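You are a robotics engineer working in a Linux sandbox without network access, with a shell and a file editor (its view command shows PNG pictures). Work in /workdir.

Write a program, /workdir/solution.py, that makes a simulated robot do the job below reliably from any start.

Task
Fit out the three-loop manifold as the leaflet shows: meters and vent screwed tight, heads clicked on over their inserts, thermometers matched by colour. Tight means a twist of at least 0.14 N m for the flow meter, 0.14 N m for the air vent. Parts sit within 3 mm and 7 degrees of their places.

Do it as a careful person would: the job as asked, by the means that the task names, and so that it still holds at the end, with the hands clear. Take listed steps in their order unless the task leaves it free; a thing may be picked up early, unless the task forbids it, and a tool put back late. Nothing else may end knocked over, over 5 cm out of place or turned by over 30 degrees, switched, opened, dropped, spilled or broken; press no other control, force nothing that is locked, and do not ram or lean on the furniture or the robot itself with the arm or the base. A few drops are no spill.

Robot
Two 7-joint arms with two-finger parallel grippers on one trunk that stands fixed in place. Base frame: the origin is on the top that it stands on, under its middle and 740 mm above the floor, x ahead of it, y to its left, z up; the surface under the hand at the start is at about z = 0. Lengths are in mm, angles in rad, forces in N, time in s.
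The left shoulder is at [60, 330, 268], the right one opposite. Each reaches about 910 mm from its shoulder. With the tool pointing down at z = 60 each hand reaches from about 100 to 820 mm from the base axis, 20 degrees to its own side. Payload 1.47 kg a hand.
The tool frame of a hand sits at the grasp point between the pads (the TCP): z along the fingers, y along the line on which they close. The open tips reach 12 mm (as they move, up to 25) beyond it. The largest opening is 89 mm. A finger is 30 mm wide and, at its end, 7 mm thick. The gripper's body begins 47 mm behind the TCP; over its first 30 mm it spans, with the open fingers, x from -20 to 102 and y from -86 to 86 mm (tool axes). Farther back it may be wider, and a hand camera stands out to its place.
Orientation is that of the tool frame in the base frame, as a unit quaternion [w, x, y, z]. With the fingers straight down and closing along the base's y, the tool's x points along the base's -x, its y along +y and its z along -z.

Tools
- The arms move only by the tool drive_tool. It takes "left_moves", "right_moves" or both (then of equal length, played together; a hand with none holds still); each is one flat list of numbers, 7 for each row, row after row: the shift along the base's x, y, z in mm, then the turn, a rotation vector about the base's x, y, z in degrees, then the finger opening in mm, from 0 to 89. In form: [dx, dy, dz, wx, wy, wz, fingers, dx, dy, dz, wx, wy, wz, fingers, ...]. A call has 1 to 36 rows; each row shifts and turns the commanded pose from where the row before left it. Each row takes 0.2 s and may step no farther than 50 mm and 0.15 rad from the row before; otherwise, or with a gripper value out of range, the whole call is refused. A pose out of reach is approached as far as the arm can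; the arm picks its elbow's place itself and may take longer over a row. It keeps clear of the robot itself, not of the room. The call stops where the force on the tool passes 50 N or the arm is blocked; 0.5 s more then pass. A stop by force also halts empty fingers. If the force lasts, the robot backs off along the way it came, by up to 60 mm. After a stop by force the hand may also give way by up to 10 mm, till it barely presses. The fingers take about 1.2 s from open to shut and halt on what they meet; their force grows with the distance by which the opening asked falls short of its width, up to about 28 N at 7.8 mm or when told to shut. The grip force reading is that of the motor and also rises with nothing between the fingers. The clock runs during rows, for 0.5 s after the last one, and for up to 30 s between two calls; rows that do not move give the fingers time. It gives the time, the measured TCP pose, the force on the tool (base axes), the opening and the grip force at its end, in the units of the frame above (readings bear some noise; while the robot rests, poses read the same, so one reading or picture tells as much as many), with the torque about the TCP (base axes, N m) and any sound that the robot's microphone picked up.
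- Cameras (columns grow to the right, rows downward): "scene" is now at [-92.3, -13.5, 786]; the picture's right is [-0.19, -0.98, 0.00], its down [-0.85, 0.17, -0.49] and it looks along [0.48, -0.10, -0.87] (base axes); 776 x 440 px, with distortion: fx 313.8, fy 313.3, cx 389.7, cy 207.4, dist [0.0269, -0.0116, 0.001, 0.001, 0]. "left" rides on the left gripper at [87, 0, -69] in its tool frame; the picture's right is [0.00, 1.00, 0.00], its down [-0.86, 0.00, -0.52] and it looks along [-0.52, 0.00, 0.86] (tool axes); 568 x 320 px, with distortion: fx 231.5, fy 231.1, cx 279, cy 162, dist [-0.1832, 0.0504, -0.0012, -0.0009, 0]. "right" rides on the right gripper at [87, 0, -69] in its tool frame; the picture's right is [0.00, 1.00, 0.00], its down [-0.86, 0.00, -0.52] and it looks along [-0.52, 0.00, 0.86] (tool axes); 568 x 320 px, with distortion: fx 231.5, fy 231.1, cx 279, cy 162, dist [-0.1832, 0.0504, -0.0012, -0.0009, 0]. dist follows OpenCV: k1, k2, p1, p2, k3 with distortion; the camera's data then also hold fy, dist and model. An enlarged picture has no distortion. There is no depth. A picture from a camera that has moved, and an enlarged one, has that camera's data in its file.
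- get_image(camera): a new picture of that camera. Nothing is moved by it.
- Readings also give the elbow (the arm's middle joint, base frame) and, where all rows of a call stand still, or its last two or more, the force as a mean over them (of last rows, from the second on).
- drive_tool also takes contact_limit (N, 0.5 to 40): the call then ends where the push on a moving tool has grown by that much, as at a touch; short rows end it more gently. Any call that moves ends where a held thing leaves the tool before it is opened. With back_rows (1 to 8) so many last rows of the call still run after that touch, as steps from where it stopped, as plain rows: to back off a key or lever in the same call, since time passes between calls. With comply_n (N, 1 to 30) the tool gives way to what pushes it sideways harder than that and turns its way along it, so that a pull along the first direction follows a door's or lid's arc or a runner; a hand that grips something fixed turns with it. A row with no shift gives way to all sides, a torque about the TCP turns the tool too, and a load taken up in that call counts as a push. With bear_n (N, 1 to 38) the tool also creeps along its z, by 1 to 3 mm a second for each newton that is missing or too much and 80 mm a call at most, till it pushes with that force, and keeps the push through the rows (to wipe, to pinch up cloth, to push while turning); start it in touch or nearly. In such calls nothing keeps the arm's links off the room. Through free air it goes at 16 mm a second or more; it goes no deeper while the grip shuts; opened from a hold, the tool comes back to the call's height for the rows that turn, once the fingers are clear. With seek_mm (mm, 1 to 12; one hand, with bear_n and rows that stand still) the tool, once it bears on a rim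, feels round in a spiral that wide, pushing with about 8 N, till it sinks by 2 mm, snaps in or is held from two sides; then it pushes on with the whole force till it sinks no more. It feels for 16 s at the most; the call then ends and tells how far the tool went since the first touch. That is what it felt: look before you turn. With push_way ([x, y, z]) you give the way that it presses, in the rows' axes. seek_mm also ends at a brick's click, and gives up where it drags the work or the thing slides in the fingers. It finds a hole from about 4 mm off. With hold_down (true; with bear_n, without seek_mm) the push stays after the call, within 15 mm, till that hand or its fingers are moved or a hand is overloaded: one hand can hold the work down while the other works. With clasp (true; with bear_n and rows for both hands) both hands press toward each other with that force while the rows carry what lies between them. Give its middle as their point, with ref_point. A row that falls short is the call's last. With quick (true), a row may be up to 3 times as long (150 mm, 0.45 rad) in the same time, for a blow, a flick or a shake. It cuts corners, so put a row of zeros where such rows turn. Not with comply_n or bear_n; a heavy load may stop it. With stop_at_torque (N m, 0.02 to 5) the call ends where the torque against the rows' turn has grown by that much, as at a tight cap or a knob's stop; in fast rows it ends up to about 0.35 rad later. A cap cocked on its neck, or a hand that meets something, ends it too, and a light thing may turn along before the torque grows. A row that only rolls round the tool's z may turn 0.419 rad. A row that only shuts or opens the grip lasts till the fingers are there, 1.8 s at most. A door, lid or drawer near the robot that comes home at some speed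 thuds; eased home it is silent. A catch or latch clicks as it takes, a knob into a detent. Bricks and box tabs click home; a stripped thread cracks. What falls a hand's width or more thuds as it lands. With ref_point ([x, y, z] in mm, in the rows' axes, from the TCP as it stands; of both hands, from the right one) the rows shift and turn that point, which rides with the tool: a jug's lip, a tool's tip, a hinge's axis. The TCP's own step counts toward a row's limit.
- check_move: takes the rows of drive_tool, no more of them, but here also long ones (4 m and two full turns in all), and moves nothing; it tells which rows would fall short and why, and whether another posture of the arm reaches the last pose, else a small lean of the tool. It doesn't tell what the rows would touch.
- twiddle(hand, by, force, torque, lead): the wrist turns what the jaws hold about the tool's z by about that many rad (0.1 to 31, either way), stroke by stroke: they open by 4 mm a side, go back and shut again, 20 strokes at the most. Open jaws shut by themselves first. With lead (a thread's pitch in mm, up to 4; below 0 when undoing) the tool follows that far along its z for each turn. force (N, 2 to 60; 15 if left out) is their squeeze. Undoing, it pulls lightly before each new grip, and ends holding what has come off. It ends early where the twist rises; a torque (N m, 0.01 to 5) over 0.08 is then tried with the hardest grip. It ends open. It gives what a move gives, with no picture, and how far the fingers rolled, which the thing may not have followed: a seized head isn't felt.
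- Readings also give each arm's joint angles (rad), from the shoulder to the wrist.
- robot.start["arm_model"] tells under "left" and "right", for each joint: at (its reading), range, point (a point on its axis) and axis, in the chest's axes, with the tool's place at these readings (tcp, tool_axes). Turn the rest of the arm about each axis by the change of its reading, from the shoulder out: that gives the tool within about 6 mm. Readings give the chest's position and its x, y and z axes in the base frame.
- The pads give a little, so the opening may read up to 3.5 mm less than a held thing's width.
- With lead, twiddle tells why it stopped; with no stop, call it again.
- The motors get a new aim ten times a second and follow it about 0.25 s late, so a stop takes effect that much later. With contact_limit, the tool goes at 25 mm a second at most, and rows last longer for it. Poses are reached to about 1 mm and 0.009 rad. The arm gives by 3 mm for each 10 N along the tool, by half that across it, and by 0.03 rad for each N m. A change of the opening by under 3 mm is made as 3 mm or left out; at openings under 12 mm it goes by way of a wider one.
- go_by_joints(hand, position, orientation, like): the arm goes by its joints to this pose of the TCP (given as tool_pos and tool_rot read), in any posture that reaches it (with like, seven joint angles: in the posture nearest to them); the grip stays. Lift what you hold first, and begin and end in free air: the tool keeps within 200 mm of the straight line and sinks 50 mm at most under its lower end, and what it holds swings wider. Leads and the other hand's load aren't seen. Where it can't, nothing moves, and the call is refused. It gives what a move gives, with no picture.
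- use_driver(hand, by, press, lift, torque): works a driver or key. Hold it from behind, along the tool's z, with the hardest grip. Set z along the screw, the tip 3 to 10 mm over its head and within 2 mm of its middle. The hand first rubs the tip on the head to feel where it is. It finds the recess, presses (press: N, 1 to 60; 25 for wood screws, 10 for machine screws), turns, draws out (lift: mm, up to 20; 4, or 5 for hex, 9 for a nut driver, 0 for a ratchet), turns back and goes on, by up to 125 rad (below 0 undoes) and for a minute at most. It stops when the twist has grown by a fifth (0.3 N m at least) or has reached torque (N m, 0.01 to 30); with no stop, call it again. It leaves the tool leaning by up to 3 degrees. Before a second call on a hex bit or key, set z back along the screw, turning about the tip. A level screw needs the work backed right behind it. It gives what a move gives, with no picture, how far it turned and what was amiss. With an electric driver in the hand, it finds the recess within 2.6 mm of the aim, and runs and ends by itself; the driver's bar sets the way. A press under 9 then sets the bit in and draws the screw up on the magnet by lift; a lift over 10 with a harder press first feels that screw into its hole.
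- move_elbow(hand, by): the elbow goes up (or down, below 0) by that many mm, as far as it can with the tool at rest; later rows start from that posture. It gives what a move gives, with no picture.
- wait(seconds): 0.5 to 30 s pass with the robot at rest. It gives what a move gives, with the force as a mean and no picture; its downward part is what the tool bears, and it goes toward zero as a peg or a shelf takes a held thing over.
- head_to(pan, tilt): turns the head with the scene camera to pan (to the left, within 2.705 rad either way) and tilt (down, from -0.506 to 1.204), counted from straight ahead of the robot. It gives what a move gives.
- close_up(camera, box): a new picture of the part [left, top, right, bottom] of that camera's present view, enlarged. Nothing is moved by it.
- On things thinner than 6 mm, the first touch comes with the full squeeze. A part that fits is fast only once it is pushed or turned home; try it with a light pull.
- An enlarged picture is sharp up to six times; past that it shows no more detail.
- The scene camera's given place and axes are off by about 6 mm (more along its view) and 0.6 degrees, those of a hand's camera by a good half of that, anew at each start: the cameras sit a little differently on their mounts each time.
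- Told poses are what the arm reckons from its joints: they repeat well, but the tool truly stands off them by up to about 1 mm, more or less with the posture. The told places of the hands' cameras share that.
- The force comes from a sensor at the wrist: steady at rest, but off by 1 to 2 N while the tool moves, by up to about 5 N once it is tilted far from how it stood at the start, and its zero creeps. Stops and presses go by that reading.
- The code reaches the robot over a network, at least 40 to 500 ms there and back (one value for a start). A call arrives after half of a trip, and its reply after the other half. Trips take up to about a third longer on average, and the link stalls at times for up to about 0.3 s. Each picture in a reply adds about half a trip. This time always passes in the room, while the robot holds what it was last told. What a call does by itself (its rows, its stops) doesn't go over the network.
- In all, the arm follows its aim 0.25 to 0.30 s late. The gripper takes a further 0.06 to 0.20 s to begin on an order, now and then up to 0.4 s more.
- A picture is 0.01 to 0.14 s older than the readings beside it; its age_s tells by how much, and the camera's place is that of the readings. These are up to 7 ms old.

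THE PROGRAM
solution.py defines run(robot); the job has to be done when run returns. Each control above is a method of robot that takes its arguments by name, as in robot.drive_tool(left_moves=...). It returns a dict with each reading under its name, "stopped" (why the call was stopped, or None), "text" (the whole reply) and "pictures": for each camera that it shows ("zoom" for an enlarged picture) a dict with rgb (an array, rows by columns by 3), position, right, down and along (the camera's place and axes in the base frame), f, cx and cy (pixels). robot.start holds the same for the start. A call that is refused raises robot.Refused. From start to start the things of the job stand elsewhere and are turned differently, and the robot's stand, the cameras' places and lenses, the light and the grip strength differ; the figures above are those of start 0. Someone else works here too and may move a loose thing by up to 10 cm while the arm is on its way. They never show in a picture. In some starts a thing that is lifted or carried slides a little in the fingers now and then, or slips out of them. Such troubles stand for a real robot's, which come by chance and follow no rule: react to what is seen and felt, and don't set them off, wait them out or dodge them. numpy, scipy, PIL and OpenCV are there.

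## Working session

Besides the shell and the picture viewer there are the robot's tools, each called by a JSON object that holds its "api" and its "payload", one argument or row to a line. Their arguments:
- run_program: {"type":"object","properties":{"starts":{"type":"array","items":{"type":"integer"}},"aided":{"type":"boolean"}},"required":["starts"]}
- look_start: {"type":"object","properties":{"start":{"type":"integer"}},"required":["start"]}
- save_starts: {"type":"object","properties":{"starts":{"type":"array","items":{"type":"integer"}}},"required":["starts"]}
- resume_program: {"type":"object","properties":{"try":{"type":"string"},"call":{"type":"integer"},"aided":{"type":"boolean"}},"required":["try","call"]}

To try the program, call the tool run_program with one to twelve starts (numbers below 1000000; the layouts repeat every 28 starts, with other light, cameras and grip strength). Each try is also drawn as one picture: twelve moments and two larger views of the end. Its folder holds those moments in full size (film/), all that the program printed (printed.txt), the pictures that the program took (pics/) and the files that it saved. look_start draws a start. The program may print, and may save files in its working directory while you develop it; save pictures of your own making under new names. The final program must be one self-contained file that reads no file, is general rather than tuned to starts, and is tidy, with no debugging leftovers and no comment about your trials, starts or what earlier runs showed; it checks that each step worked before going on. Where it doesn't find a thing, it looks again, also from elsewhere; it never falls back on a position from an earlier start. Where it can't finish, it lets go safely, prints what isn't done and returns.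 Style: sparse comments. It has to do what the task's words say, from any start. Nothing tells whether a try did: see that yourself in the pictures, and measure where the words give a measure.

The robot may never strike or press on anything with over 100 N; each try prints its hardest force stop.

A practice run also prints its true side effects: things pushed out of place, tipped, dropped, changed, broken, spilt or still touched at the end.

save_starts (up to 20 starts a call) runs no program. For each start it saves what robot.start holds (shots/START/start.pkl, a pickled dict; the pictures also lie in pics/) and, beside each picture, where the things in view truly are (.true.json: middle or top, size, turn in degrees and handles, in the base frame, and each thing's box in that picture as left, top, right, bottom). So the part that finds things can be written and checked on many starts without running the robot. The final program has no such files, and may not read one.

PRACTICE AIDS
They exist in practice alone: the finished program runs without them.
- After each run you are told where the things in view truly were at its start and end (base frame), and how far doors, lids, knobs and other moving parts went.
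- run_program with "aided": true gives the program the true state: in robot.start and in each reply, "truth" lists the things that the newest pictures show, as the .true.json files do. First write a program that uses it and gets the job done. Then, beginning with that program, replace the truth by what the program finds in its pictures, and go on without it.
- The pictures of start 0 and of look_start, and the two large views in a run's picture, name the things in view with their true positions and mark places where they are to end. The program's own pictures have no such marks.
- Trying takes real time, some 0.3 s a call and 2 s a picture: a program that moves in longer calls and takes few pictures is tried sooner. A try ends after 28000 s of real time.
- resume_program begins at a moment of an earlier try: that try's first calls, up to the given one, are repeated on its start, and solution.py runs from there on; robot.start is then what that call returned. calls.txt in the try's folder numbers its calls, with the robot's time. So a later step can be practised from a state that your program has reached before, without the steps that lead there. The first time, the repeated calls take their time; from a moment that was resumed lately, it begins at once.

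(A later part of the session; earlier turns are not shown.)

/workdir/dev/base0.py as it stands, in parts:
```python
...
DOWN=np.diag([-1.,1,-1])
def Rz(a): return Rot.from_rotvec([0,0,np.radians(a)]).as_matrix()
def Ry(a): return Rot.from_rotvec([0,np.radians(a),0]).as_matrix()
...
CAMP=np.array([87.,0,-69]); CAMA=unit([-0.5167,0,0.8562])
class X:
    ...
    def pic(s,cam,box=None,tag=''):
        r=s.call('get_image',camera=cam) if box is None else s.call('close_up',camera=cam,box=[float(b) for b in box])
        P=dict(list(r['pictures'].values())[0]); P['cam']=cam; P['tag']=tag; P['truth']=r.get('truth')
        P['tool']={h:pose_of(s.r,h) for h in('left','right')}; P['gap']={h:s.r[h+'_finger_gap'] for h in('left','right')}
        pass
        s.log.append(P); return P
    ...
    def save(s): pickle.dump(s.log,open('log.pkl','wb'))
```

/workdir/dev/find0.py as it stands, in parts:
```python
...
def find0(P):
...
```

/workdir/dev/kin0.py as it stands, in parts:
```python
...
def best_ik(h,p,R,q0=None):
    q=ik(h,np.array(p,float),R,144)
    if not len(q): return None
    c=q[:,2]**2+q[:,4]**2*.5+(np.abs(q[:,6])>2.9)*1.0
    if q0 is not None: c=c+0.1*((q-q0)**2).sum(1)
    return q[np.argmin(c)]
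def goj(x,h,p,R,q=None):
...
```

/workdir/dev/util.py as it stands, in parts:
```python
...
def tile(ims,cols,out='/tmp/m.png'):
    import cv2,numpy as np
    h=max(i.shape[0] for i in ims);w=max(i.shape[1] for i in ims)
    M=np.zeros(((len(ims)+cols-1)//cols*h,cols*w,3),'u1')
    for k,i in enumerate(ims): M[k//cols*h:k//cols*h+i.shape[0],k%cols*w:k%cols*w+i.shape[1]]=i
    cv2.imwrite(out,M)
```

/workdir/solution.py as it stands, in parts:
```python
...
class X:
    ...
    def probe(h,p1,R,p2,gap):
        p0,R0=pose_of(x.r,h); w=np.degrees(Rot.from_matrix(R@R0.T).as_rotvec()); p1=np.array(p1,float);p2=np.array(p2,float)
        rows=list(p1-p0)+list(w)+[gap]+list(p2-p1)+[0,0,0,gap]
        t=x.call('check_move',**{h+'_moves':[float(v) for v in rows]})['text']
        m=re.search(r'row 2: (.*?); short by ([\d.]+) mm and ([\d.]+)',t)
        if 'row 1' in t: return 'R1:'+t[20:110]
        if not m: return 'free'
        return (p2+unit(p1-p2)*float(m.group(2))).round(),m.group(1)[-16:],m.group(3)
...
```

```bash
cd /workdir; cat src/1_base.py src/2_kit.py src/3_view.py
```

```text
"""Fits out the three-loop manifold: meters, vent, inserts, heads, thermometers.

Lengths are in mm, angles in rad. Parts are found and measured by fitting their
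shapes to camera pictures; a part that lies is stood up first, then taken from
above and set into its port.
"""
import re
from dataclasses import dataclass, field

import cv2
import numpy as np
from scipy.spatial.transform import Rotation

HANDS = ("left", "right")
X, Y, Z = np.eye(3)
DOWN = np.diag([-1.0, 1.0, -1.0])
rad = np.radians
norm = np.linalg.norm


class Trouble(Exception):
    """A step did not work; the caller looks again and tries anew."""


# ---------------------------------------------------------------- geometry

def vec(*values):
    return np.array(values, float)


def unit(v):
    return v / np.maximum(norm(v, axis=-1, keepdims=True), 1e-9)


def turn(rotvec):
    return Rotation.from_rotvec(rotvec).as_matrix()


def rotvec(R):
    return Rotation.from_matrix(R).as_rotvec()


def spin(axis, angle):
    """Rotations about y (axis 1) or z (axis 2) for an array of angles."""
    angle = np.asarray(angle, float)
    c, s = np.cos(angle), np.sin(angle)
    one, nil = np.ones_like(c), np.zeros_like(c)
    if axis == 2:
        cells = [c, -s, nil, s, c, nil, nil, nil, one]
    else:
        cells = [c, nil, s, nil, one, nil, -s, nil, c]
    return np.stack(cells, -1).reshape(angle.shape + (3, 3))


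def between(a, b):
    """The least rotation that takes unit vector a to unit vector b."""
    normal = np.cross(a, b)
    if norm(normal) < 1e-9:
        return np.eye(3) if a @ b > 0 else turn(np.pi * unit(np.cross(a, vec(0.6, 0.8, 0.01))))
    return turn(unit(normal) * np.arctan2(norm(normal), a @ b))


def angle_of(a, b):
    return np.arccos(np.clip(a @ b, -1, 1))


def heading(azimuth, tilt):
    return vec(np.sin(tilt) * np.cos(azimuth), np.sin(tilt) * np.sin(azimuth), np.cos(tilt))


def grid(*axes):
    return np.stack(np.meshgrid(*axes, indexing="ij"), -1).reshape(-1, len(axes)).astype(float)


def sigmoid(x):
    return 0.5 + 0.5 * np.tanh(0.5 * x)


class Shape:
    """A box, or a cylinder about its own z, with a signed distance."""

    def __init__(self, centre, R, half, is_round=False):
        self.centre, self.R = np.asarray(centre, float), R
        self.half, self.is_round = np.asarray(half, float), is_round
        self.extent = np.abs(R) @ self.half

    def moved(self, p, R):
        return Shape(p + R @ self.centre, R @ self.R, self.half, self.is_round)

    def distance(self, points):
        q = np.abs((points - self.centre) @ self.R)
        if self.is_round:
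            d = np.stack([np.hypot(q[:, 0], q[:, 1]), q[:, 2]], 1) - self.half[1:]
        else:
            d = q - self.half
        return norm(np.maximum(d, 0), axis=1) + np.minimum(d.max(1), 0)


def box(xs, ys, zs):
    bounds = np.sort(np.array([xs, ys, zs], float))
    return Shape(bounds.mean(1), np.eye(3), np.diff(bounds)[:, 0] / 2)


def rod(a, b, radius):
    a, b = np.asarray(a, float), np.asarray(b, float)
    return Shape((a + b) / 2, between(Z, unit(b - a)), (radius, radius, norm(b - a) / 2), True)


def distance(shapes, points, limit):
    """Signed distance of points (..., 3) to the nearest shape, capped at limit."""
    flat = points.reshape(-1, 3)
    result = np.full(len(flat), float(limit))
    if len(flat):
        low, high = flat.min(0), flat.max(0)
        x, y, z = np.ascontiguousarray(flat.T)
        for shape in shapes:
            a, b = shape.centre - shape.extent - limit, shape.centre + shape.extent + limit
            if (a > high).any() or (b < low).any():
                continue
            near = np.flatnonzero((z < b[2]) & (y > a[1]) & (y < b[1]) & (x > a[0]) & (x < b[0]))
            if len(near):
                result[near] = np.minimum(result[near], shape.distance(flat[near]))
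    return result.reshape(points.shape[:-1])


def hidden(shapes, points, eye, margin=0.0, start=2.0, reach=160.0, count=28):
    """Which points have one of the shapes between them and the eye."""
    steps = np.geomspace(start + 6, reach, count) - 6
    rays = points[:, None] + unit(eye - points)[:, None] * steps[:, None]
    return (distance(shapes, rays, max(margin, 0) + 1) < margin).any(1)


# ---------------------------------------------------------------- the kit

BRASS, RED, BLUE, PALE, DARK, WOOD, TABLE = range(7)


class Lathe:
    """A turned part: tiers (from, to, radius, lower and upper chamfer, colour) along z."""

    def __init__(self, tiers, face=None, seams=()):
        self.tiers, self.face, self.seams = tiers, face, seams
        self.length = tiers[-1][1]
        self.radius = max(tier[2] for tier in tiers)
        self.shapes = [rod(Z * z0, Z * z1, r) for z0, z1, r, *_ in tiers]
        line, colours = [(0, 0)], []
        for k, (z0, z1, r, low, high, colour) in enumerate(tiers):
            ledge = tiers[k - 1][5] if k and tiers[k - 1][2] > r else colour
            corners = [(r - low, z0), (r, z0 + low), (r, z1 - high), (r - high, z1)]
            for corner, paint in zip(corners, (ledge, colour, colour, colour)):
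                if corner != line[-1]:
                    line.append(corner)
                    colours.append(paint)
        for r, paint in ([(face[0], colour), (0, face[1])] if face else [(0, colour)]):
            line.append((r, self.length))
            colours.append(paint)
        self.line, self.colours = np.array(line, float), colours
        self.slopes = unit(np.diff(self.line, axis=0))

    def contains(self, points, margin):
        radius = np.interp(points[..., 2], self.line[:, 1] + 1e-6 * np.arange(len(self.line)), self.line[:, 0])
        return np.hypot(points[..., 0], points[..., 1]) < radius - margin

    def surface(self, step):
        """Points on the outside of the part."""
        rings = []
        for z0, z1, r, *_ in self.tiers:
            angles = np.linspace(0, 2 * np.pi, max(6, int(2 * np.pi * r / step)), endpoint=False)
            a, z = grid(angles, np.linspace(z0, z1, int((z1 - z0) / step) + 2)).T
            rings.append(np.stack([r * np.cos(a), r * np.sin(a), z], 1))
        return np.vstack(rings)

    def outline(self, eye, step):
        """Edges seen from the eye: points, tangents, ways to their own side, colours."""
        rho, phi = np.hypot(eye[0], eye[1]), np.arctan2(eye[1], eye[0])
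        found = []

        def add(r, z, angle, tangent, inward, colour):
            out = np.stack([np.cos(angle), np.sin(angle), 0 * angle], 1)
            frame = np.stack([out, np.cross(Z, out), 0 * out + Z], 1)
            points = out * np.reshape(r, (-1, 1)) + Z * np.reshape(z, (-1, 1))
            found.append((points, tangent @ frame, inward @ frame, np.full(len(out), colour)))

        for k, (dr, dz) in enumerate(self.slopes):
            (r0, z0), (r1, z1) = self.line[k:k + 2]
            lift = dz * r0 + dr * (eye[2] - z0)
            if z1 - z0 > 2.5 and abs(lift) < dz * rho:
                t = np.linspace(0.1, 0.9, int((z1 - z0) / step) + 1)
                for side in (1, -1):
                    angle = phi + side * np.arccos(lift / (dz * rho)) + 0 * t
                    add(r0 + t * (r1 - r0), z0 + t * (z1 - z0), angle, vec(dr, 0, dz), -X, self.colours[k])
            if k == 0:
                continue
            pr, pz = self.slopes[k - 1]
            angle = np.linspace(0, 2 * np.pi, int(2 * np.pi * r0 / step) + 6, endpoint=False)
            before, after = (b * (rho * np.cos(angle - phi) - r0) > a * (eye[2] - z0)
                             for a, b in ((pr, pz), (dr, dz)))
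            convex = pr * dz - pz * dr > 1e-6
            border = before & after & (self.colours[k - 1] != self.colours[k] or z0 in self.seams)
            add(r0, z0, angle[border | (convex & before & ~after)], Y, -vec(pr, 0, pz), self.colours[k - 1])
            add(r0, z0, angle[convex & after & ~before], Y, vec(dr, 0, dz), self.colours[k])
        edges = [np.concatenate(column) for column in zip(*found)]
        rays = edges[0][:, None] + unit(eye - edges[0])[:, None] * np.geomspace(1, 70, 24)[:, None]
        seen = ~self.contains(rays, 0.3).any(1)
        return [column[seen] for column in edges]


class Wires:
    """Fixed edges: circles that face up and straight lines."""

    def __init__(self, circles=(), lines=(), shapes=()):
        self.circles, self.lines, self.shapes = circles, lines, shapes

    def outline(self, eye, step):
        found = []
        for centre, r, side, colour in self.circles:
            angle = np.linspace(0, 2 * np.pi, int(2 * np.pi * r / step) + 6, endpoint=False)
            out = np.stack([np.cos(angle), np.sin(angle), 0 * angle], 1)
            found.append((centre + r * out, np.cross(Z, out), side * out, np.full(len(out), colour)))
        for a, b, inward, colour in self.lines:
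            t = np.linspace(0.04, 0.96, int(norm(b - a) / step / 3) + 3)[:, None]
            found.append((a + t * (b - a), unit(b - a) + 0 * t, inward + 0 * t, np.full(len(t), colour)))
        edges = [np.concatenate(column) for column in zip(*found)]
        seen = ~hidden(self.shapes, edges[0], eye, -0.5)
        return [column[seen] for column in edges]


METER = Lathe([(0, 10, 6.7, 1, 0, BRASS), (10, 27, 14, 1.5, 1.5, RED), (27, 62, 7, 0, 1.5, PALE)])
VENT = Lathe([(0, 10, 5.5, 1, 0, BRASS), (10, 52, 16, 1.5, 1.5, BRASS), (52, 60, 4.5, 0, 1, DARK)])
INSERT = Lathe([(0, 12, 7, 1.2, 0, BRASS), (12, 26, 11.6, 1.5, 1.5, BRASS), (26, 30, 1.6, 0, 0.3, PALE)])
HEAD = Lathe([(0, 2, 20, 1, 0, PALE), (2, 9, 20, 0, 0, PALE), (9, 53, 20, 0, 1.5, PALE), (53, 54, 8, 0, 0, BLUE)],
             seams=(2, 9))
RED_DIAL, BLUE_DIAL = (Lathe([(0, 20, 3.7, 1, 0, PALE), (20, 35, 20, 1.5, 1.5, colour)], face=(16.3, PALE))
                       for colour in (RED, BLUE))


# ---------------------------------------------------------------- pictures

class View:
    """An undistorted picture with its camera and a map for each colour of the kit."""

    def __init__(self, picture, camera, gain, mount, blinds=()):
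        self.camera, self.blinds = camera, list(blinds)
        axes = np.stack([picture["right"], picture["down"], picture["along"]], 1)
        self.told = np.array(picture["position"], float), turn(rotvec(axes))
        self.f, self.centre = picture["f"], vec(picture["cx"], picture["cy"])
        self.raw = picture["rgb"]
        self.size = vec(self.raw.shape[1], self.raw.shape[0])
        self.remount(mount)
        self.balance(gain)

    def mounted(self, mount):
        p, R = self.told
        return p + R @ mount[:3], R @ turn(mount[3:])

    def remount(self, mount):
        self.eye, self.R = self.mounted(mount)

    def balance(self, gain):
        self.image = (self.raw + np.float32(4)) * np.asarray(gain, np.float32)
        soft = cv2.GaussianBlur(self.image, (0, 0), 0.8)
        r, g, b = np.log(soft).transpose(2, 0, 1)
        u, v = r - g, b - g
        lit = sigmoid((soft.max(2) - 42) / 5)
        blue = sigmoid((v - u - 0.68) / 0.07)
        red = sigmoid((u - 0.62) / 0.07) * sigmoid((v + 0.5) / 0.08)
        brass = sigmoid((-v - 0.58) / 0.04) * (1 - red)
        neutral = sigmoid((v - u + 0.2) / 0.035) * (1 - blue)
        warm = (1 - neutral) * (1 - blue) * (1 - red) * (1 - brass) * sigmoid((u - 0.03) / 0.03)
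        wood = sigmoid((-v - 0.33) / 0.025)
        self.maps = np.stack([brass, red, blue, neutral * lit, neutral * sigmoid((75 - soft[..., 1]) / 8),
                              warm * wood, warm * (1 - wood)]).astype(np.float32)

    def project(self, points, pose=None):
        eye, R = pose or (self.eye, self.R)
        local = (points - eye) @ R
        return self.centre + self.f * local[..., :2] / np.maximum(local[..., 2:], 1)

    def scale(self, point):
        """Pixels per mm at a point."""
        return self.f / max((point - self.eye) @ self.R[:, 2], 1)

    def shows(self, uv, border=0.0):
        return ((uv >= border) & (uv <= self.size - 1 - border)).all(-1)

    def on_level(self, uv, z):
        """Where the rays through these pixels meet the height z."""
        slope = (np.asarray(uv, float) - self.centre) / self.f
        rays = slope @ self.R[:, :2].T + self.R[:, 2]
        return self.eye + rays * ((z - self.eye[2]) / np.minimum(rays[..., 2:], -1e-3))

    def share(self, colour, points):
        """How much each point's pixel looks like the colour; 0 outside the picture."""
        uv = self.project(points)
        u, v = np.moveaxis(np.clip(uv.round(), 0, self.size - 1).astype(int), -1, 0)
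        return self.maps[colour][v, u] * self.shows(uv)


def sample(image, uv):
    uv = uv.astype(np.float32)
    return cv2.remap(image, uv[..., 0], uv[..., 1], cv2.INTER_LINEAR, borderMode=cv2.BORDER_REPLICATE)


def edge_candidates(view, uv, normals, colours, span):
    """Colour steps within span pixels along each normal: their places and strengths."""
    pitch = max(0.6, span / 14)
    offsets = pitch * np.arange(-int(span / pitch) - 2, int(span / pitch) + 3)
    line = uv[:, None] + normals[:, None] * offsets[:, None]
    across = normals[:, None, ::-1] * vec(1, -1) * max(1.0, pitch)
    soft = cv2.GaussianBlur(view.image, (0, 0), max(0.7, 0.6 * pitch))
    profile = sum(sample(soft, line + k * across) for k in (-1, 0, 1)) / 3
    level = profile[:, 1:-1].mean(2) + 25
    step = norm(profile[:, 2:] - profile[:, :-2], axis=2) / level
    left, mid, right = step[:, :-2], step[:, 1:-1], step[:, 2:]
    peak = (mid >= left) & (mid > right)
    places = offsets[2:-2] + pitch * np.where(peak, (right - left) / (4 * mid - 2 * left - 2 * right + 1e-9), 0)
    match = np.zeros(mid.shape)
    reach = normals[:, None] * max(2.0, 1.3 * pitch)
    for colour in np.unique(colours):
        own = colours == colour
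        inner = sample(view.maps[colour], line[own, 2:-2] - reach[own])
        outer = sample(view.maps[colour], line[own, 2:-2] + reach[own])
        match[own] = inner * (1 - 0.55 * outer)
    strength = peak * mid ** 2 / (mid ** 2 + 0.09 ** 2) * (0.2 + 0.8 * match)
    return places, strength * view.shows(line[:, 2:-2], 1)


@dataclass
class Fit:
    x: np.ndarray
    support: float
    count: int
    spread: np.ndarray
    shifts: np.ndarray


def fit_edges(body, views, pose_of, x, sigma, spans, camera_of=None, blinds=(), step=1.5, slack=0.4):
    """Moves the parameters x until the body's edges lie on colour steps in all views.

    pose_of(x) places the body, camera_of(x, view) the cameras. The start of x is also
    its prior, with deviations sigma. Each view may be off sideways by about slack.
    """
    camera_of = camera_of or (lambda _, view: None)
    size = len(x)
    prior = np.concatenate([x, np.zeros(2 * len(views))])
    sigma = np.concatenate([sigma, np.full(2 * len(views), slack)])
    state = prior.copy()
    result = Fit(x, 0.0, 0, sigma[:size], state[size:])
    for span in spans:
        p, R = pose_of(state[:size])
        nudged = [state[:size] + 1e-3 * sigma[k] * np.eye(size)[k] for k in range(size)]
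        poses = [pose_of(other) for other in nudged]
        tracks = []
        for k, view in enumerate(views):
            camera = camera_of(state[:size], view)
            local, tangents, inward, colours = body.outline((view.eye - p) @ R, step)
            points = p + local @ R.T
            uv = view.project(points, camera)
            keep = view.shows(uv, 3)
            keep[keep] = ~hidden(view.blinds, points[keep], view.eye, 1.0, 0.5, norm(view.eye - p), 60)
            keep[keep] = ~hidden(blinds, points[keep], view.eye, -0.5)
            if keep.sum() < 6:
                continue
            local, points, uv = local[keep], points[keep], uv[keep]
            normals = unit(view.project(points + 0.1 * tangents[keep] @ R.T, camera) - uv)[:, ::-1] * vec(1, -1)
            own_side = view.project(points + 0.1 * inward[keep] @ R.T, camera) - uv
            normals *= np.where((normals * own_side).sum(1) > 0, -1, 1)[:, None]
            scale = view.scale(points.mean(0))
            J = np.zeros((len(uv), len(state)))
            for j, (pj, Rj) in enumerate(poses):
                moved = view.project(pj + local @ Rj.T, camera_of(nudged[j], view)) - uv
                J[:, j] = (moved * normals).sum(1) / (scale * 1e-3 * sigma[j])
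            J[:, size + 2 * k:size + 2 * k + 2] = normals
            uv = uv + scale * state[size + 2 * k:size + 2 * k + 2]
            places, strength = edge_candidates(view, uv, normals, colours[keep], max(span * scale, 2.5))
            tracks.append((J, places / scale, strength, max(0.25, 0.7 / scale)))
        if not tracks:
            break
        delta = np.zeros(len(state))
        for width in np.geomspace(span / 2, span / 6, 6):
            H = np.diag(sigma ** -2.0)
            g = (prior - state) / sigma ** 2
            support = []
            for J, places, strength, grain in tracks:
                miss = places - (J @ delta)[:, None]
                weight = strength * np.exp(-0.5 * (miss / max(width, grain)) ** 2)
                share = weight / (weight.sum(1, keepdims=True) + 0.15)
                trust = 0.25 / (grain ** 2 + 0.1 * width ** 2)
                H += trust * (J.T * share.sum(1)) @ J
                g += trust * J.T @ (share * places).sum(1)
                support.append((strength * np.exp(-0.5 * (miss / (1.6 * grain)) ** 2)).max(1))
            delta = np.linalg.solve(H, g)
        state += delta
        support = np.concatenate(support)
        spread = np.sqrt(np.diag(np.linalg.inv(H)))
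        result = Fit(state[:size].copy(), support.mean(), len(support), spread[:size], state[size:].copy())
    return result
```

```bash
cd /workdir; cat dev/base0.py dev/kin0.py dev/find0.py dev/util.py dev/fitman.py
```

```text
import numpy as np, pickle, time
from scipy.spatial.transform import Rotation as Rot
def unit(v):
    v=np.asarray(v,float); return v/np.linalg.norm(v)
def pose_of(r,h):
    w,x,y,z=r[h+'_tool_rot']
    return np.array(r[h+'_tool_pos'],float),Rot.from_quat([x,y,z,w]).as_matrix()
DOWN=np.diag([-1.,1,-1])
def Rz(a): return Rot.from_rotvec([0,0,np.radians(a)]).as_matrix()
def Ry(a): return Rot.from_rotvec([0,np.radians(a),0]).as_matrix()
def Rx(a): return Rot.from_rotvec([np.radians(a),0,0]).as_matrix()
CAMP=np.array([87.,0,-69]); CAMA=unit([-0.5167,0,0.8562])
class X:
    def __init__(s,robot):
        s.robot=robot; s.r=robot.start; s.gap={h:s.r[h+'_finger_gap'] for h in('left','right')}; s.log=[]
    def call(s,name,**k):
        t=time.time(); r=getattr(s.robot,name)(**k); s.dt=time.time()-t
        if 'left_tool_pos' in r: s.r=r
        return r
    def show(s,h,tag=''):
        r=s.r; print(tag,'t',r['t'],'dt %.1f'%s.dt,r[h+'_tool_pos'],r[h+'_tool_rot'],'F',r[h+'_ft_force'],'T',r[h+'_torque'],'gap',r[h+'_finger_gap'],r[h+'_grip_force'],'q',r[h+'_joint angles'],'stop',r['stopped'],[l for l in r['text'].split('\n') if not l.startswith(('left','right','chest','head p','t:'))])
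    def move(s,h,p=None,R=None,gap=None,step=45,**k):
        p0,R0=pose_of(s.r,h)
        p=p0 if p is None else np.array(p,float); R=R0 if R is None else R
        if gap is not None: s.gap[h]=gap
        w=Rot.from_matrix(R@R0.T).as_rotvec()
        n=int(max(1,np.ceil(np.linalg.norm(p-p0)/step),np.ceil(np.linalg.norm(w)/0.14)))
        row=list((p-p0)/n)+list(np.degrees(w)/n)+[min(89,s.gap[h])]
        while n>0:
            m=min(n,36); n-=m
            s.call('drive_tool',**{h+'_moves':[float(x) for x in row]*m},**k)
        s.show(h,'move err %s'%np.round(pose_of(s.r,h)[0]-p,1))
    def pic(s,cam,box=None,tag=''):
        r=s.call('get_image',camera=cam) if box is None else s.call('close_up',camera=cam,box=[float(b) for b in box])
        P=dict(list(r['pictures'].values())[0]); P['cam']=cam; P['tag']=tag; P['truth']=r.get('truth')
        P['tool']={h:pose_of(s.r,h) for h in('left','right')}; P['gap']={h:s.r[h+'_finger_gap'] for h in('left','right')}
        pass
        s.log.append(P); return P
    def aim(s,h,tgt,R,dist,zoom=None,tag=''):
        p=np.array(tgt)-R@(CAMP+CAMA*dist)
        s.move(h,p,R)
        if zoom is None or zoom==1: return s.pic(h,tag=tag)
        w,hh=568/zoom/2,320/zoom/2
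        return s.pic(h,[279-w,162-hh,279+w,162+hh],tag)
    def save(s): pickle.dump(s.log,open('log.pkl','wb'))
SHOULDER={'left':np.array([60.,330,268]),'right':np.array([60.,-330,268])}
SIGN={'left':np.array([-1,1,-1,1,-1,1,-1.]),'right':np.ones(7)}
Q_LO=np.array([-3.054,-2.024,-3.054,-0.052,-3.054,-1.658,-3.054]); Q_HI=np.array([3.054,2.059,3.054,3.159,3.054,3.106,3.054])
def _rot(axis,a):
    c,s,o,z=np.cos(a),np.sin(a),np.ones_like(a),np.zeros_like(a)
    m=[c,-s,z,s,c,z,z,z,o] if axis==2 else [c,z,s,z,o,z,-s,z,c]
    return np.stack(m,-1).reshape(a.shape+(3,3))
LINKS=np.array([[0,0,0],[0,0,293],[52.5,0,0],[-77.5,0,342.5],[0,0,0],[-76,0,97],[0,0,149.8]])
def fk(h,q):
    q=np.asarray(q,float)*SIGN[h]
    p=np.broadcast_to(SHOULDER[h],q.shape[:-1]+(3,)); R=np.eye(3); P=[];Rs=[]
    for i in range(7):
        R=R@_rot(2-i%2,q[...,i]); P.append(p); Rs.append(R); p=p+R@LINKS[i]
    return p,R*[-1,-1,1],P,Rs
def ik(h,p,R,n=72):
    q7=np.linspace(-3.0,3.0,n)
    R6=(R*[-1,-1,1])@_rot(2,-q7)
    W=p-R[:,2]*149.8-R6@LINKS[5]-SHOULDER[h]
    d=np.linalg.norm(W,axis=1); a,b=np.hypot(52.5,293),np.hypot(77.5,342.5)
    c=(d*d-a*a-b*b)/(2*a*b); ok=np.abs(c)<1
    q4=np.arccos(np.clip(c,-1,1))+np.arctan2(52.5,293)+np.arctan2(77.5,342.5)
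    R4=_rot(1,q4); w=(np.array([52.5,0,293])+R4@LINKS[3])/d[:,None]; f=R4[:,:,2]
    ca=(w*f).sum(1); fp=f-ca[:,None]*w; sa=np.linalg.norm(fp,axis=1); fp/=sa[:,None]
    u=W/d[:,None]; y=R6[:,:,1]; yu=(y*u).sum(1); e1=y-yu[:,None]*u; ye=np.linalg.norm(e1,axis=1); e1/=ye[:,None]; e2=np.cross(u,e1)
    k=-ca*yu/(sa*ye); ok&=np.abs(k)<1; k=np.clip(k,-1,1); out=[]
    for sg in(1,-1):
        g=k[:,None]*e1+sg*np.sqrt(1-k*k)[:,None]*e2
        R3=np.stack([u,g,np.cross(u,g)],-1)@np.stack([w,fp,np.cross(w,fp)],-2)
        M=(R3@R4).transpose(0,2,1)@R6
        q5=np.arctan2(-M[:,0,1],M[:,1,1]); q6=np.arctan2(-M[:,2,0],M[:,2,2])
        for fl in(1,-1):
            q2=fl*np.arccos(np.clip(R3[:,2,2],-1,1)); q1=np.arctan2(fl*R3[:,1,2],fl*R3[:,0,2]); q3=np.arctan2(fl*R3[:,2,1],-fl*R3[:,2,0])
            out.append((np.stack([q1,q2,q3,q4,q5,q6,q7],1)*SIGN[h])[ok])
    q=np.vstack(out)
    return q[((q>Q_LO)&(q<Q_HI)).all(1)]
def best_ik(h,p,R,q0=None):
    q=ik(h,np.array(p,float),R,144)
    if not len(q): return None
    c=q[:,2]**2+q[:,4]**2*.5+(np.abs(q[:,6])>2.9)*1.0
    if q0 is not None: c=c+0.1*((q-q0)**2).sum(1)
    return q[np.argmin(c)]
def goj(x,h,p,R,q=None):
    q0=np.array(x.r[h+'_joint angles'])
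    if q is None: q=best_ik(h,p,R,q0)
    qq=Rot.from_matrix(R).as_quat(); t0=x.r['t']
    try: x.call('go_by_joints',hand=h,position=[float(v) for v in p],orientation=[float(v) for v in qq[[3,0,1,2]]],like=[float(v) for v in q])
    except x.robot.Refused as e: print('refused',e); return False
    q1=np.array(x.r[h+'_joint angles']); p1,R1=pose_of(x.r,h)
    print('goj dq max %.2f norm %.2f T %.1f dt %.1f'%(np.abs(q-q0).max(),np.linalg.norm(q-q0),x.r['t']-t0,x.dt),'q',q.round(2),'qerr',(q1-q).round(3),'perr',(p1-p).round(1),'fk',(fk(h,q1)[0]-p1).round(1),x.r['stopped'],[l for l in x.r['text'].split('\n') if not l.startswith(('left','right','chest','head p','t:'))])
    return True
import cv2
def sig(x): return 1/(1+np.exp(-np.clip(x,-30,30)))
def proj0(P,X):
    v=X-P['position'];z=v@P['along'];a=(v@P['right'])/z;b=(v@P['down'])/z
    k=1
    if 'dist' in P: r2=a*a+b*b;k=1+P['dist'][0]*r2+P['dist'][1]*r2*r2
    return np.stack([P['cx']+P['f']*a*k,P['cy']+P['f']*b*k],-1)
def find0(P):
    im=P['rgb'].astype(np.float32)+4;H,W=im.shape[:2]
    def look(M,X):
        uv=proj0(P,X).round().astype(int);return M[uv[...,1].clip(0,H-1),uv[...,0].clip(0,W-1)]
    g=np.stack(np.meshgrid(np.arange(50,450,10),np.arange(-400,400,10),[0]),-1).reshape(-1,3)
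    c=look(im,g);ch=np.log(c[:,[0,2]]/c[:,1:2]);dd=((ch[:,None]-ch[None])**2).sum(-1)<0.04**2
    t=np.median(c[dd[np.argmax(dd.sum(1)*(ch[:,0]-ch[:,1]>0.12))]],0)
    im=cv2.GaussianBlur(im*np.array([104,84,68],np.float32)/t,(0,0),1.0)
    u=np.log(im[...,0]/im[...,1]);v=np.log(im[...,2]/im[...,1])
    M=dict(red=sig((u-0.6)/.1)*sig((v+.45)/.1),blue=sig((v-u-.5)/.1),brass=sig((-v-.55)/.07),steel=sig((v-u+.2)/.05),wood=sig((-v-.32)/.04))
    pts=dict(red=[(46+d,197,95) for d in(-15,0,15)],blue=[(-46+d,195,75) for d in(-15,0,15)],
      brass=[(x,y,z) for x,z in((46,92),(-46,75)) for y in(-64,0,64,136,175)]+[(46,-127,92)],
      steel=[(x,y,z) for x,z in((46,80),(-46,60)) for y in(-100,-32,32,100,112)],
      wood=[(x,y,12) for x in(-92,) for y in range(-160,220,40)])
    G=np.stack(np.meshgrid(np.arange(180,420,5),np.arange(-330,300,5),np.radians(np.arange(-12,13,2))),-1).reshape(-1,3)
    S=0
    for k,p in pts.items():
        p=np.array(p,float);c,s=np.cos(G[:,2:]),np.sin(G[:,2:])
        X=np.stack([G[:,:1]+c*p[:,0]-s*p[:,1],G[:,1:2]+s*p[:,0]+c*p[:,1],p[:,2]+0*c],-1)
        S=S+look(M[k],X).mean(1)
    k=np.argmax(S);return G[k],S[k]
import glob,pickle,sys,time,os
def load_src(upto='9'):
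    return ''.join(open(f).read() for f in sorted(glob.glob('/workdir/src/*.py')) if os.path.basename(f)[0]<=upto)
def draw(view,items,zoom=1):
    import cv2,numpy as np
    im=np.clip(view.image*1.2,0,255).astype('u1')[:,:,::-1].copy()
    if zoom!=1: im=cv2.resize(im,None,fx=zoom,fy=zoom,interpolation=cv2.INTER_CUBIC)
    for body,p,R,*col in items:
        pts=body.outline((view.eye-p)@R,0.8*max(1,2/view.scale(p)/zoom))[0]
        for u,v in (view.project(p+pts@R.T)+.5)*zoom-.5:
            if abs(u)<5000 and abs(v)<5000: cv2.circle(im,(int(round(u)),int(round(v))),0,col[0] if col else (0,255,0),-1)
    return im
def tile(ims,cols,out='/tmp/m.png'):
    import cv2,numpy as np
    h=max(i.shape[0] for i in ims);w=max(i.shape[1] for i in ims)
    M=np.zeros(((len(ims)+cols-1)//cols*h,cols*w,3),'u1')
    for k,i in enumerate(ims): M[k//cols*h:k//cols*h+i.shape[0],k%cols*w:k%cols*w+i.shape[1]]=i
    cv2.imwrite(out,M)
from util import *
exec(load_src('3'))
np.set_printoptions(precision=2,suppress=True,linewidth=200)
L=[P for f in ('005','006') for P in pickle.load(open(f'/workdir/runs/{f}_start1/log.pkl','rb')) if P['tag'] in('man','side') and 'dist' not in P]
ports=dict(A=(46,-127,95.5,9.8,6.9),M3=(46,-64.5,95.5,11.7,8.5),M2=(46,0,95.5,11.7,8.5),M1=(46,64.5,95.5,11.7,8.5),TR=(46,136,101,8.6,5.3),V3=(-46,-64.5,79,12.3,8.3),V2=(-46,0,79,12.3,8.3),V1=(-46,64.5,79,12.3,8.3),TB=(-46,136,80.5,8.6,5.3))
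def ring(c,ro,ri): return [(np.array(c,float),ro,-1,BRASS),(np.array(c,float),ri,1,BRASS)]
views=[View(P,P['cam'],(1,1,1),np.zeros(6)) for P in L]
x=np.r_[296,107,0,0,np.zeros(12)]
off={'right':4,'left':10}
pose=lambda x:(vec(x[0],x[1],x[3]),spin(2,x[2]))
cam=lambda x,v:v.mounted(x[off[v.camera]:off[v.camera]+6])
sg=np.r_[10,10,.02,1,[3,3,3,.006,.006,.006]*2]
for it in range(3):
    body=Wires([c for p in ports.values() for c in ring(p[:3],*p[3:])])
    f=fit_edges(body,views,pose,x,sg,(6,4,2.5,1.5,1) if it==0 else (2,1),cam); x=f.x
    print(x[:4],np.degrees(x[2]),x[4:7],np.degrees(x[7:10]),x[10:13],np.degrees(x[13:16]),f.support); print(f.shifts)
    p0,R0=pose(x)
    vs=[]
    for k,v in enumerate(views):
        w=View(L[k],v.camera,(1,1,1),x[off[v.camera]:off[v.camera]+6]); w.centre=w.centre+f.shifts[2*k:2*k+2]*w.scale(vec(300,100,85)); vs.append(w)
    for n,p in ports.items():
        res=[]
        for c in ring((0,0,0),*p[3:]):
            g=fit_edges(Wires([c]),vs,lambda y:(p0+R0@y[:3],R0@np.diag([y[3],y[3],1])),np.r_[p[:3],1.],vec(2,2,2,.05),(1.5,1,.7),slack=.05)
            res.append(g.x*[1,1,1,c[1]])
        print(n,res[0],res[1],round(g.support,2)); ports[n]=tuple((res[0][:3]+res[1][:3])/2)+(res[0][3],res[1][3])
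tile([draw(v,[(body,p0,R0)]) for v in vs[1::2]],3)
pickle.dump(x,open('/tmp/x1.pkl','wb'))
```

View /workdir/start0/pics/000_scene.png

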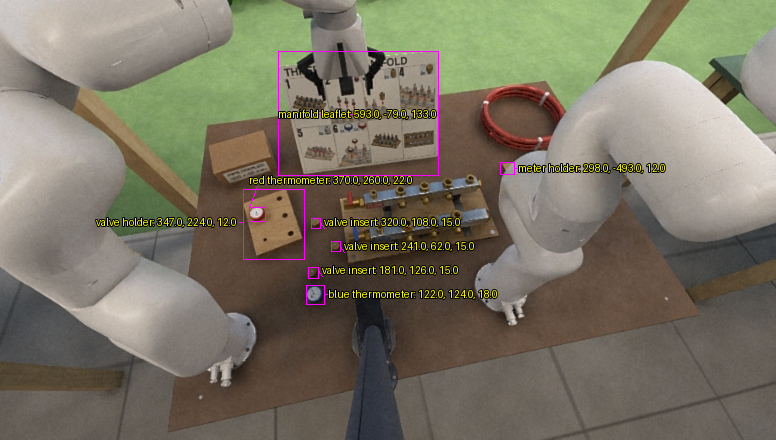

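```bash
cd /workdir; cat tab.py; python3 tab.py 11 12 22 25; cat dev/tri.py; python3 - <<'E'
import json,glob
print(json.dumps(json.load(open('/workdir/shots/11/pics/000_scene.true.json')))[:1500])
E
```

```text
import json,pickle,sys
for s in map(int,sys.argv[1:]):
    d=pickle.load(open(f'shots/{s}/start.pkl','rb'))
    t=json.load(open(f'shots/{s}/pics/000_scene.true.json'))
    print('==',s,d['left_tool_pos'],d['right_tool_pos'],d['text'].split('\n')[-1], d['chest position'])
    for th in sorted(t['things'],key=lambda a:a['name']):
        print('   ',th['name'],[int(x) for x in th['centre']],int(th['yaw']),th['tilt'],{k:v for k,v in th.items() if k not in('name','centre','yaw','tilt','size','foot_top_z','box')} or '')
== 11 [68.4, 730.4, 374.2] [390.1, 29.9, 362.9] head pan, tilt: [0.182, 1.051] [0.1, -0.1, 267.8]
    actuator head [378, -399, 20] 176 90 
    actuator head [262, -354, 20] 2 90 
    actuator head [187, -237, 20] 90 90 
    air vent [396, -282, 16] -158 90 
    blue thermometer [142, 485, 20] -87 90 
    flow meter [160, -110, 14] 49 90 
    flow meter [314, -181, 14] -30 90 
    flow meter [332, -120, 45] -89 0 
    manifold leaflet [638, 157, 133] -95 0 
    meter holder [304, -120, 12] -89 0 
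    red thermometer [292, 589, 18] -16 0 
    valve insert [268, 385, 15] 70 0 
    valve insert [259, 452, 27] -90 0 
    valve insert [407, 432, 15] 51 0 
== 12 [375.8, 518.9, 334.3] [385.3, 67.1, 328.9] head pan, tilt: [0.387, 1.147] [0.2, -0.1, 268.0]
    actuator head [396, -268, 27] -51 0 
    actuator head [277, -268, 20] -158 90 
    actuator head [134, -228, 20] 71 90 
    air vent [377, -124, 16] -92 90 
    flow meter [184, -140, 14] -87 90 
    flow meter [291, -114, 13] -3 100 
    flow meter [332, -167, 45] -88 0 
    manifold leaflet [605, 99, 133] -88 0 
    meter holder [304, -168, 12] -88 0 
    red thermometer [351, 581, 18] -7 0 
    staple carton [570, 600, 35] -78 0 
    valve holder [304, 498, 12] -90 0 
    valve insert [305, 462, 27] -90 0 
    valve insert [382, 400, 15] -15 0 
== 22 [432.6, 454.0, 344.8] [389.6, 40.1, 283.0] head pan, tilt: [0.431, 1.138] [0.1, 0.1, 267.9]
    actuator head [401, -277, 20] -78 90 
    actuator head [300, -270, 20] -18 90 
    actuator head [188, -300, 20] -52 90 
    air vent [360, -100, 16] 172 90 
    flow meter [234, -94, 14] 93 90 
    flow meter [254, -190, 45] -91 0 
    flow meter [309, -116, 14] -27 90 
    manifold leaflet [564, 134, 133] -81 0 
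    meter holder [286, -190, 12] -91 0 
    red thermometer [390, 547, 22] -83 0 
    staple carton [570, 600, 35] -78 0 
    valve holder [364, 514, 12] -83 0 
    valve insert [368, 478, 27] -83 0 
    valve insert [316, 395, 15] 151 0 
== 25 [68.3, 730.5, 285.2] [462.7, 8.0, 334.5] head pan, tilt: [0.344, 1.143] [0.1, 0.1, 268.0]
    actuator head [398, -269, 20] -139 90 
    actuator head [312, -310, 20] 93 90 
    actuator head [82, -209, 20] -12 90 
    air vent [363, -103, 16] -118 90 
    blue thermometer [156, 596, 18] 52 0 
    flow meter [252, -89, 14] -90 90 
    flow meter [317, -110, 14] -20 90 
    flow meter [324, -185, 45] -93 0 
    manifold leaflet [604, 64, 133] -94 0 
    meter holder [296, -183, 12] -93 0 
    red thermometer [323, 550, 22] -65 0 
    valve holder [308, 510, 12] -65 0 
    valve insert [142, 439, 15] -72 0 
    valve insert [261, 372, 15] 90 0 
    valve insert [324, 360, 15] -102 0 
import pickle,numpy as np
np.set_printoptions(precision=1,suppress=True)
L=pickle.load(open('runs/006_start1/log.pkl','rb'))
names=['003','005','008','010','012','014','017','019','021','024','026','030','032','037','039','041','044']
P=dict(zip(names,L))
def ray(n,u,v):
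    p=P[n]; d=p['right']*(u-p['cx'])/p['f']+p['down']*(v-p['cy'])/p['f']+p['along']; return p['position'],d/np.linalg.norm(d)
def tri(*obs):
    A=np.zeros((3,3));b=np.zeros(3)
    for o in obs:
        c,d=ray(*o);M=np.eye(3)-np.outer(d,d);A+=M;b+=M@c
    X=np.linalg.solve(A,b); return X,[round(float(np.linalg.norm(np.cross(X-ray(*o)[0],ray(*o)[1]))),1) for o in obs]
def onz(n,u,v,z):
    c,d=ray(n,u,v); return c+d*(z-c[2])/d[2]
if __name__=='__main__':
    print(P['003']['rgb'].shape,P['003']['f'])
    print('A',tri(('003',284,151),('005',67,147),('019',190,182)))
    print('M3',tri(('003',477,151),('005',262,146),('019',330,182),('021',68,184)))
    print('M2',tri(('005',461,145),('019',476,178),('021',211,183)))
    print('M1',tri(('037',70,144),('021',358,181)))
    print('TR',tri(('037',296,142),('021',524,193),('041',86,133)))
    print('V3',tri(('012',266,145),('024',244,188),('026',88,189)))
    print('V2',tri(('012',466,143),('024',392,186),('026',239,188)))
    print('V1',tri(('039',65,133),('026',388,186)))
    print('TB',tri(('039',295,131),('026',551,189)))
    print('corner screw far right',tri(('003',202,242),('005',42,239),('024',112,207),('030',175,87)))
    print('corner screw near right',tri(('012',26,55),('024',16,23),('030',445,17)))
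    print('corner screw far left',tri(('037',472,239),('041',338,240),('044',443,72)))
    print('corner screw near left',onz('039',483,41,12))
    print('board',onz('003',169,270,12),onz('037',505,268,12),onz('039',519,10,12))
    print('red handle',tri(('037',485,143),('041',304,135),('044',390,180)),'blue',onz('039',483,132,85))
    for z in (70,75,80): print('bar',z,onz('003',216,105,z),onz('003',216,198,z),onz('037',372,100,z),onz('037',372,192,z))
    for z in (50,55,60): print('bar',z,onz('012',20,102,z),onz('012',20,194,z),onz('039',371,86,z),onz('039',371,182,z))
    print('outlet tip far',tri(('003',455,48),('005',264,44),('019',331,72)),'near',tri(('012',266,44),('024',241,72)))
{"time_s": 0.0, "things": [{"name": "valve insert", "centre": [268.0, 385.0, 15.0], "size": [23.0, 23.0, 30.0], "yaw": 70.0, "tilt": 0, "foot_top_z": [0.0, 30.0], "box": [271, 209, 281, 218]}, {"name": "valve insert", "centre": [259.0, 452.0, 27.0], "size": [23.0, 23.0, 30.0], "yaw": -90.0, "tilt": 0, "foot_top_z": [12.0, 42.0]}, {"name": "valve insert", "centre": [407.0, 432.0, 15.0], "size": [23.0, 23.0, 30.0], "yaw": 51.0, "tilt": 0, "foot_top_z": [0.0, 30.0], "box": [274, 165, 283, 175]}, {"name": "blue thermometer", "centre": [142.0, 485.0, 20.0], "size": [40.0, 40.0, 35.0], "yaw": -87.0, "tilt": 90, "foot_top_z": [-8.0, 47.0]}, {"name": "red thermometer", "centre": [292.0, 589.0, 18.0], "size": [40.0, 40.0, 35.0], "yaw": -16.0, "tilt": 0, "foot_top_z": [0.0, 35.0]}, {"name": "actuator head", "centre": [378.0, -399.0, 20.0], "size": [40.0, 40.0, 54.0], "yaw": 176.0, "tilt": 90, "foot_top_z": [0.0, 40.0], "box": [567, 213, 585, 237]}, {"name": "flow meter", "centre": [160.0, -110.0, 14.0], "size": [28.0, 28.0, 62.0], "yaw": 49.0, "tilt": 90, "foot_top_z": [-3.0, 30.0], "box": [446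, 277, 468, 296]}, {"name": "actuator head", "centre": [262.0, -354.0, 20.0], "size": [40.0, 40.0, 54.0], "yaw": 2.0, "tilt": 90, "foot_top_z": [0.0, 40.0], "box": [550, 250, 571, 276]}, {"name": "flow meter", "centre": [314.0, -181.0, 14.0], "size": [28.0, 28.0, 62.0], "yaw": -30.0, "tilt": 90, "foot_top_z": [-5.0, 33.0], "box": [478, 225, 501, 243]}, {"name": "actuator head", "centre": [187.0, 
```

```bash
cd /workdir; python3 - <<'E'
import pickle,numpy as np,sys
sys.path.insert(0,'dev')
from util import *
L=pickle.load(open('runs/006_start1/log.pkl','rb'))
for k,P in enumerate(L): print(k,P['tag'],P['cam'],np.round(P['position']),np.round(P['along'],2),round(P['f']))
tile([L[k]['rgb'][:,:,::-1] for k in (0,3,5,8,11,16)],2)
E
```

```text
0 man right [345. -20. 320.] [ 0.  0. -1.] 710
1 man right [346.  50. 320.] [ 0. -0. -1.] 710
2 man right [344. 111. 320.] [ 0.01 -0.01 -1.  ] 710
3 man right [345. 171. 319.] [ 0.01  0.01 -1.  ] 710
4 man right [256.  50. 301.] [-0. -0. -1.] 710
5 man right [254. 111. 300.] [ 0.01 -0.   -1.  ] 710
6 man right [254. 170. 299.] [ 0.01 -0.   -1.  ] 710
7 man right [130.  20. 227.] [ 0.83  0.01 -0.56] 566
8 man right [130. 140. 226.] [ 0.83 -0.   -0.56] 566
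9 man right [ 40.  60. 205.] [ 0.83 -0.   -0.56] 566
10 man right [ 39. 127. 206.] [ 0.83 -0.   -0.56] 566
11 side right [ 254. -270.  210.] [ 0.21  0.85 -0.49] 468
12 side right [ 206. -157.  235.] [ 0.29  0.78 -0.56] 468
13 man left [345. 239. 320.] [ 0. -0. -1.] 710
14 man left [255. 240. 301.] [ 0.01 -0.   -1.  ] 710
15 man left [347. 300. 302.] [-0. -0. -1.] 710
16 side left [214. 483. 217.] [ 0.29 -0.78 -0.55] 468
17 gap89 left [314. 450. 371.] [ 0.51 -0.   -0.86] 232
18 gap60 left [314. 450. 370.] [ 0.51  0.   -0.86] 232
19 gap40 left [313. 450. 370.] [ 0.52 -0.   -0.85] 232
20 gap28 left [313. 450. 369.] [ 0.52 -0.01 -0.85] 232
21 gap14 left [314. 450. 371.] [ 0.51  0.   -0.86] 232
22 gap0 left [314. 449. 370.] [ 0.51 -0.   -0.86] 232
```

View /tmp/m.png

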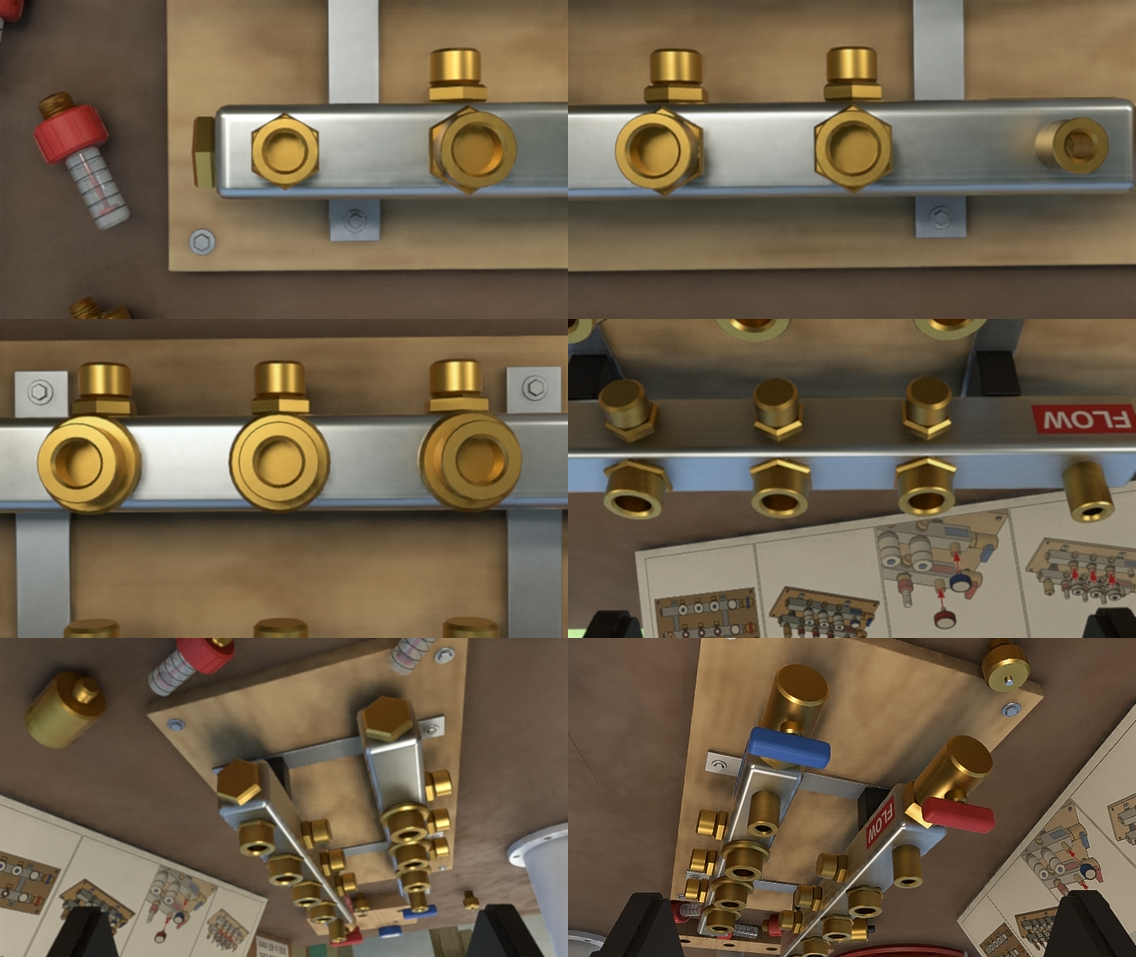

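```bash
cd /workdir; cat > dev/mk.sh <<'E'
#!/bin/bash
# usage: mk.sh probe.py  -> solution.py = base0+kin0+find0+probe
cd /workdir; cat dev/base0.py dev/kin0.py dev/find0.py "$@" > solution.py
E
chmod +x dev/mk.sh; cat > /tmp/p1.py <<'E'
def look(x,h,tgt,R,dist,zoom,tag):
    p=np.array(tgt,float)-R@(CAMP+CAMA*dist)
    q=best_ik(h,p,R,np.array(x.r[h+'_joint angles']))
    if q is None or p[2]<175: print('skip',p); return
    import io,contextlib
    with contextlib.redirect_stdout(io.StringIO()):
        ok=goj(x,h,p,R,q)
    if not ok: print('ref',p); return
    w,hh=568/zoom/2,320/zoom/2
    P=x.pic(h,[279-w,162-hh,279+w,162+hh],tag); P['q']=x.r[h+'_joint angles']
def run(robot):
    x=X(robot)
    goj(x,'left',[68,730,330],DOWN)
    c=np.array([290,110,85.])
    for h in('right','left'):
        for yaw in (0,90,180,270):
            for tilt,dist in ((31,260),(5,270)):
                R=Rz(yaw)@DOWN@Ry(tilt)
                for dy in ((-60,60) if yaw%180 else (0,)):
                    look(x,h,c+[0,dy,0],R,dist,2.7,'man')
        goj(x,h,[68,-730 if h=='right' else 730,330],DOWN)
    x.save()
E
dev/mk.sh /tmp/p1.py; python3 -c "
exec(open('/workdir/dev/base0.py').read())
print((DOWN@Ry(31))@CAMA)"
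```

```text
[ 0.00192269  0.         -0.99999815]
```

{"api": "run_program", "payload": {
  "starts": [22],
  "aided": true
}}

```text
start 22: the program ran to its end; ended at 60 s after 48 calls; force stops 0; side effects: none; picture: runs/009_start22/film.png
truly, at the start (base frame, mm): valve insert middle [368.0, 478.0, 27.0], turned -83.0 degrees; valve insert middle [316.0, 395.0, 15.0], turned 151.0 degrees; red thermometer middle [390.0, 547.0, 22.0], turned -83.0 degrees; actuator head middle [401.0, -277.0, 20.0], turned -78.0 degrees; flow meter middle [234.0, -94.0, 14.0], turned 93.0 degrees; actuator head middle [300.0, -270.0, 20.0], turned -18.0 degrees; flow meter middle [254.0, -190.0, 45.0], turned -91.0 degrees; actuator head middle [188.0, -300.0, 20.0], turned -52.0 degrees; flow meter middle [309.0, -116.0, 14.0], turned -27.0 degrees; air vent middle [360.0, -100.0, 16.0], turned 172.0 degrees; manifold leaflet middle [564.0, 134.0, 133.0], turned -81.0 degrees; valve holder middle [364.0, 514.0, 12.0], turned -83.0 degrees; staple carton middle [570.0, 600.0, 35.0], turned -78.0 degrees; meter holder middle [286.0, -190.0, 12.0], turned -91.0 degrees
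truly, at the end (base frame, mm): valve insert middle [368.0, 478.0, 27.0], turned -83.0 degrees; valve insert middle [316.0, 395.0, 15.0], turned 151.0 degrees; red thermometer middle [390.0, 547.0, 22.0], turned -83.0 degrees; actuator head middle [401.0, -277.0, 20.0], turned -78.0 degrees; flow meter middle [234.0, -94.0, 14.0], turned 93.0 degrees; actuator head middle [300.0, -270.0, 20.0], turned -18.0 degrees; flow meter middle [254.0, -190.0, 45.0], turned -91.0 degrees; actuator head middle [188.0, -300.0, 20.0], turned -52.0 degrees; flow meter middle [309.0, -116.0, 14.0], turned -27.0 degrees; air vent middle [360.0, -100.0, 16.0], turned 172.0 degrees
goj dq max 1.05 norm 1.33 T 2.0 dt 1.1 q [-1.43 -0.27 -0.1   2.03 -0.03  1.38  1.62] qerr [ 0.063 -0.005 -0.059  0.004 -0.011 -0.003  0.008] perr [-1.1 -0.2 -0.1] fk [ 0.  -0.2 -0.5] None []
skip [290.         208.53602874 241.04666316]
goj dq max 2.42 norm 3.30 T 3.9 dt 2.0 q [-1.24 -0.28 -0.26  2.03 -0.07  1.39  1.66] qerr [ 0.023 -0.    -0.022 -0.002 -0.006  0.003  0.005] perr [-0.3  0.   0.2] fk [-0.6 -0.1 -0.1] None []
ref [251.82861414 110.         251.12639024]
goj dq max 1.78 norm 2.00 T 3.0 dt 1.6 q [-1.24 -0.28 -0.26  2.03 -0.07  1.39  1.66] qerr [ 0.021 -0.002 -0.02  -0.    -0.006  0.002  0.001] perr [-0.8 -0.2 -0.1] fk [-0.  -0.1  0.3] None []
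```

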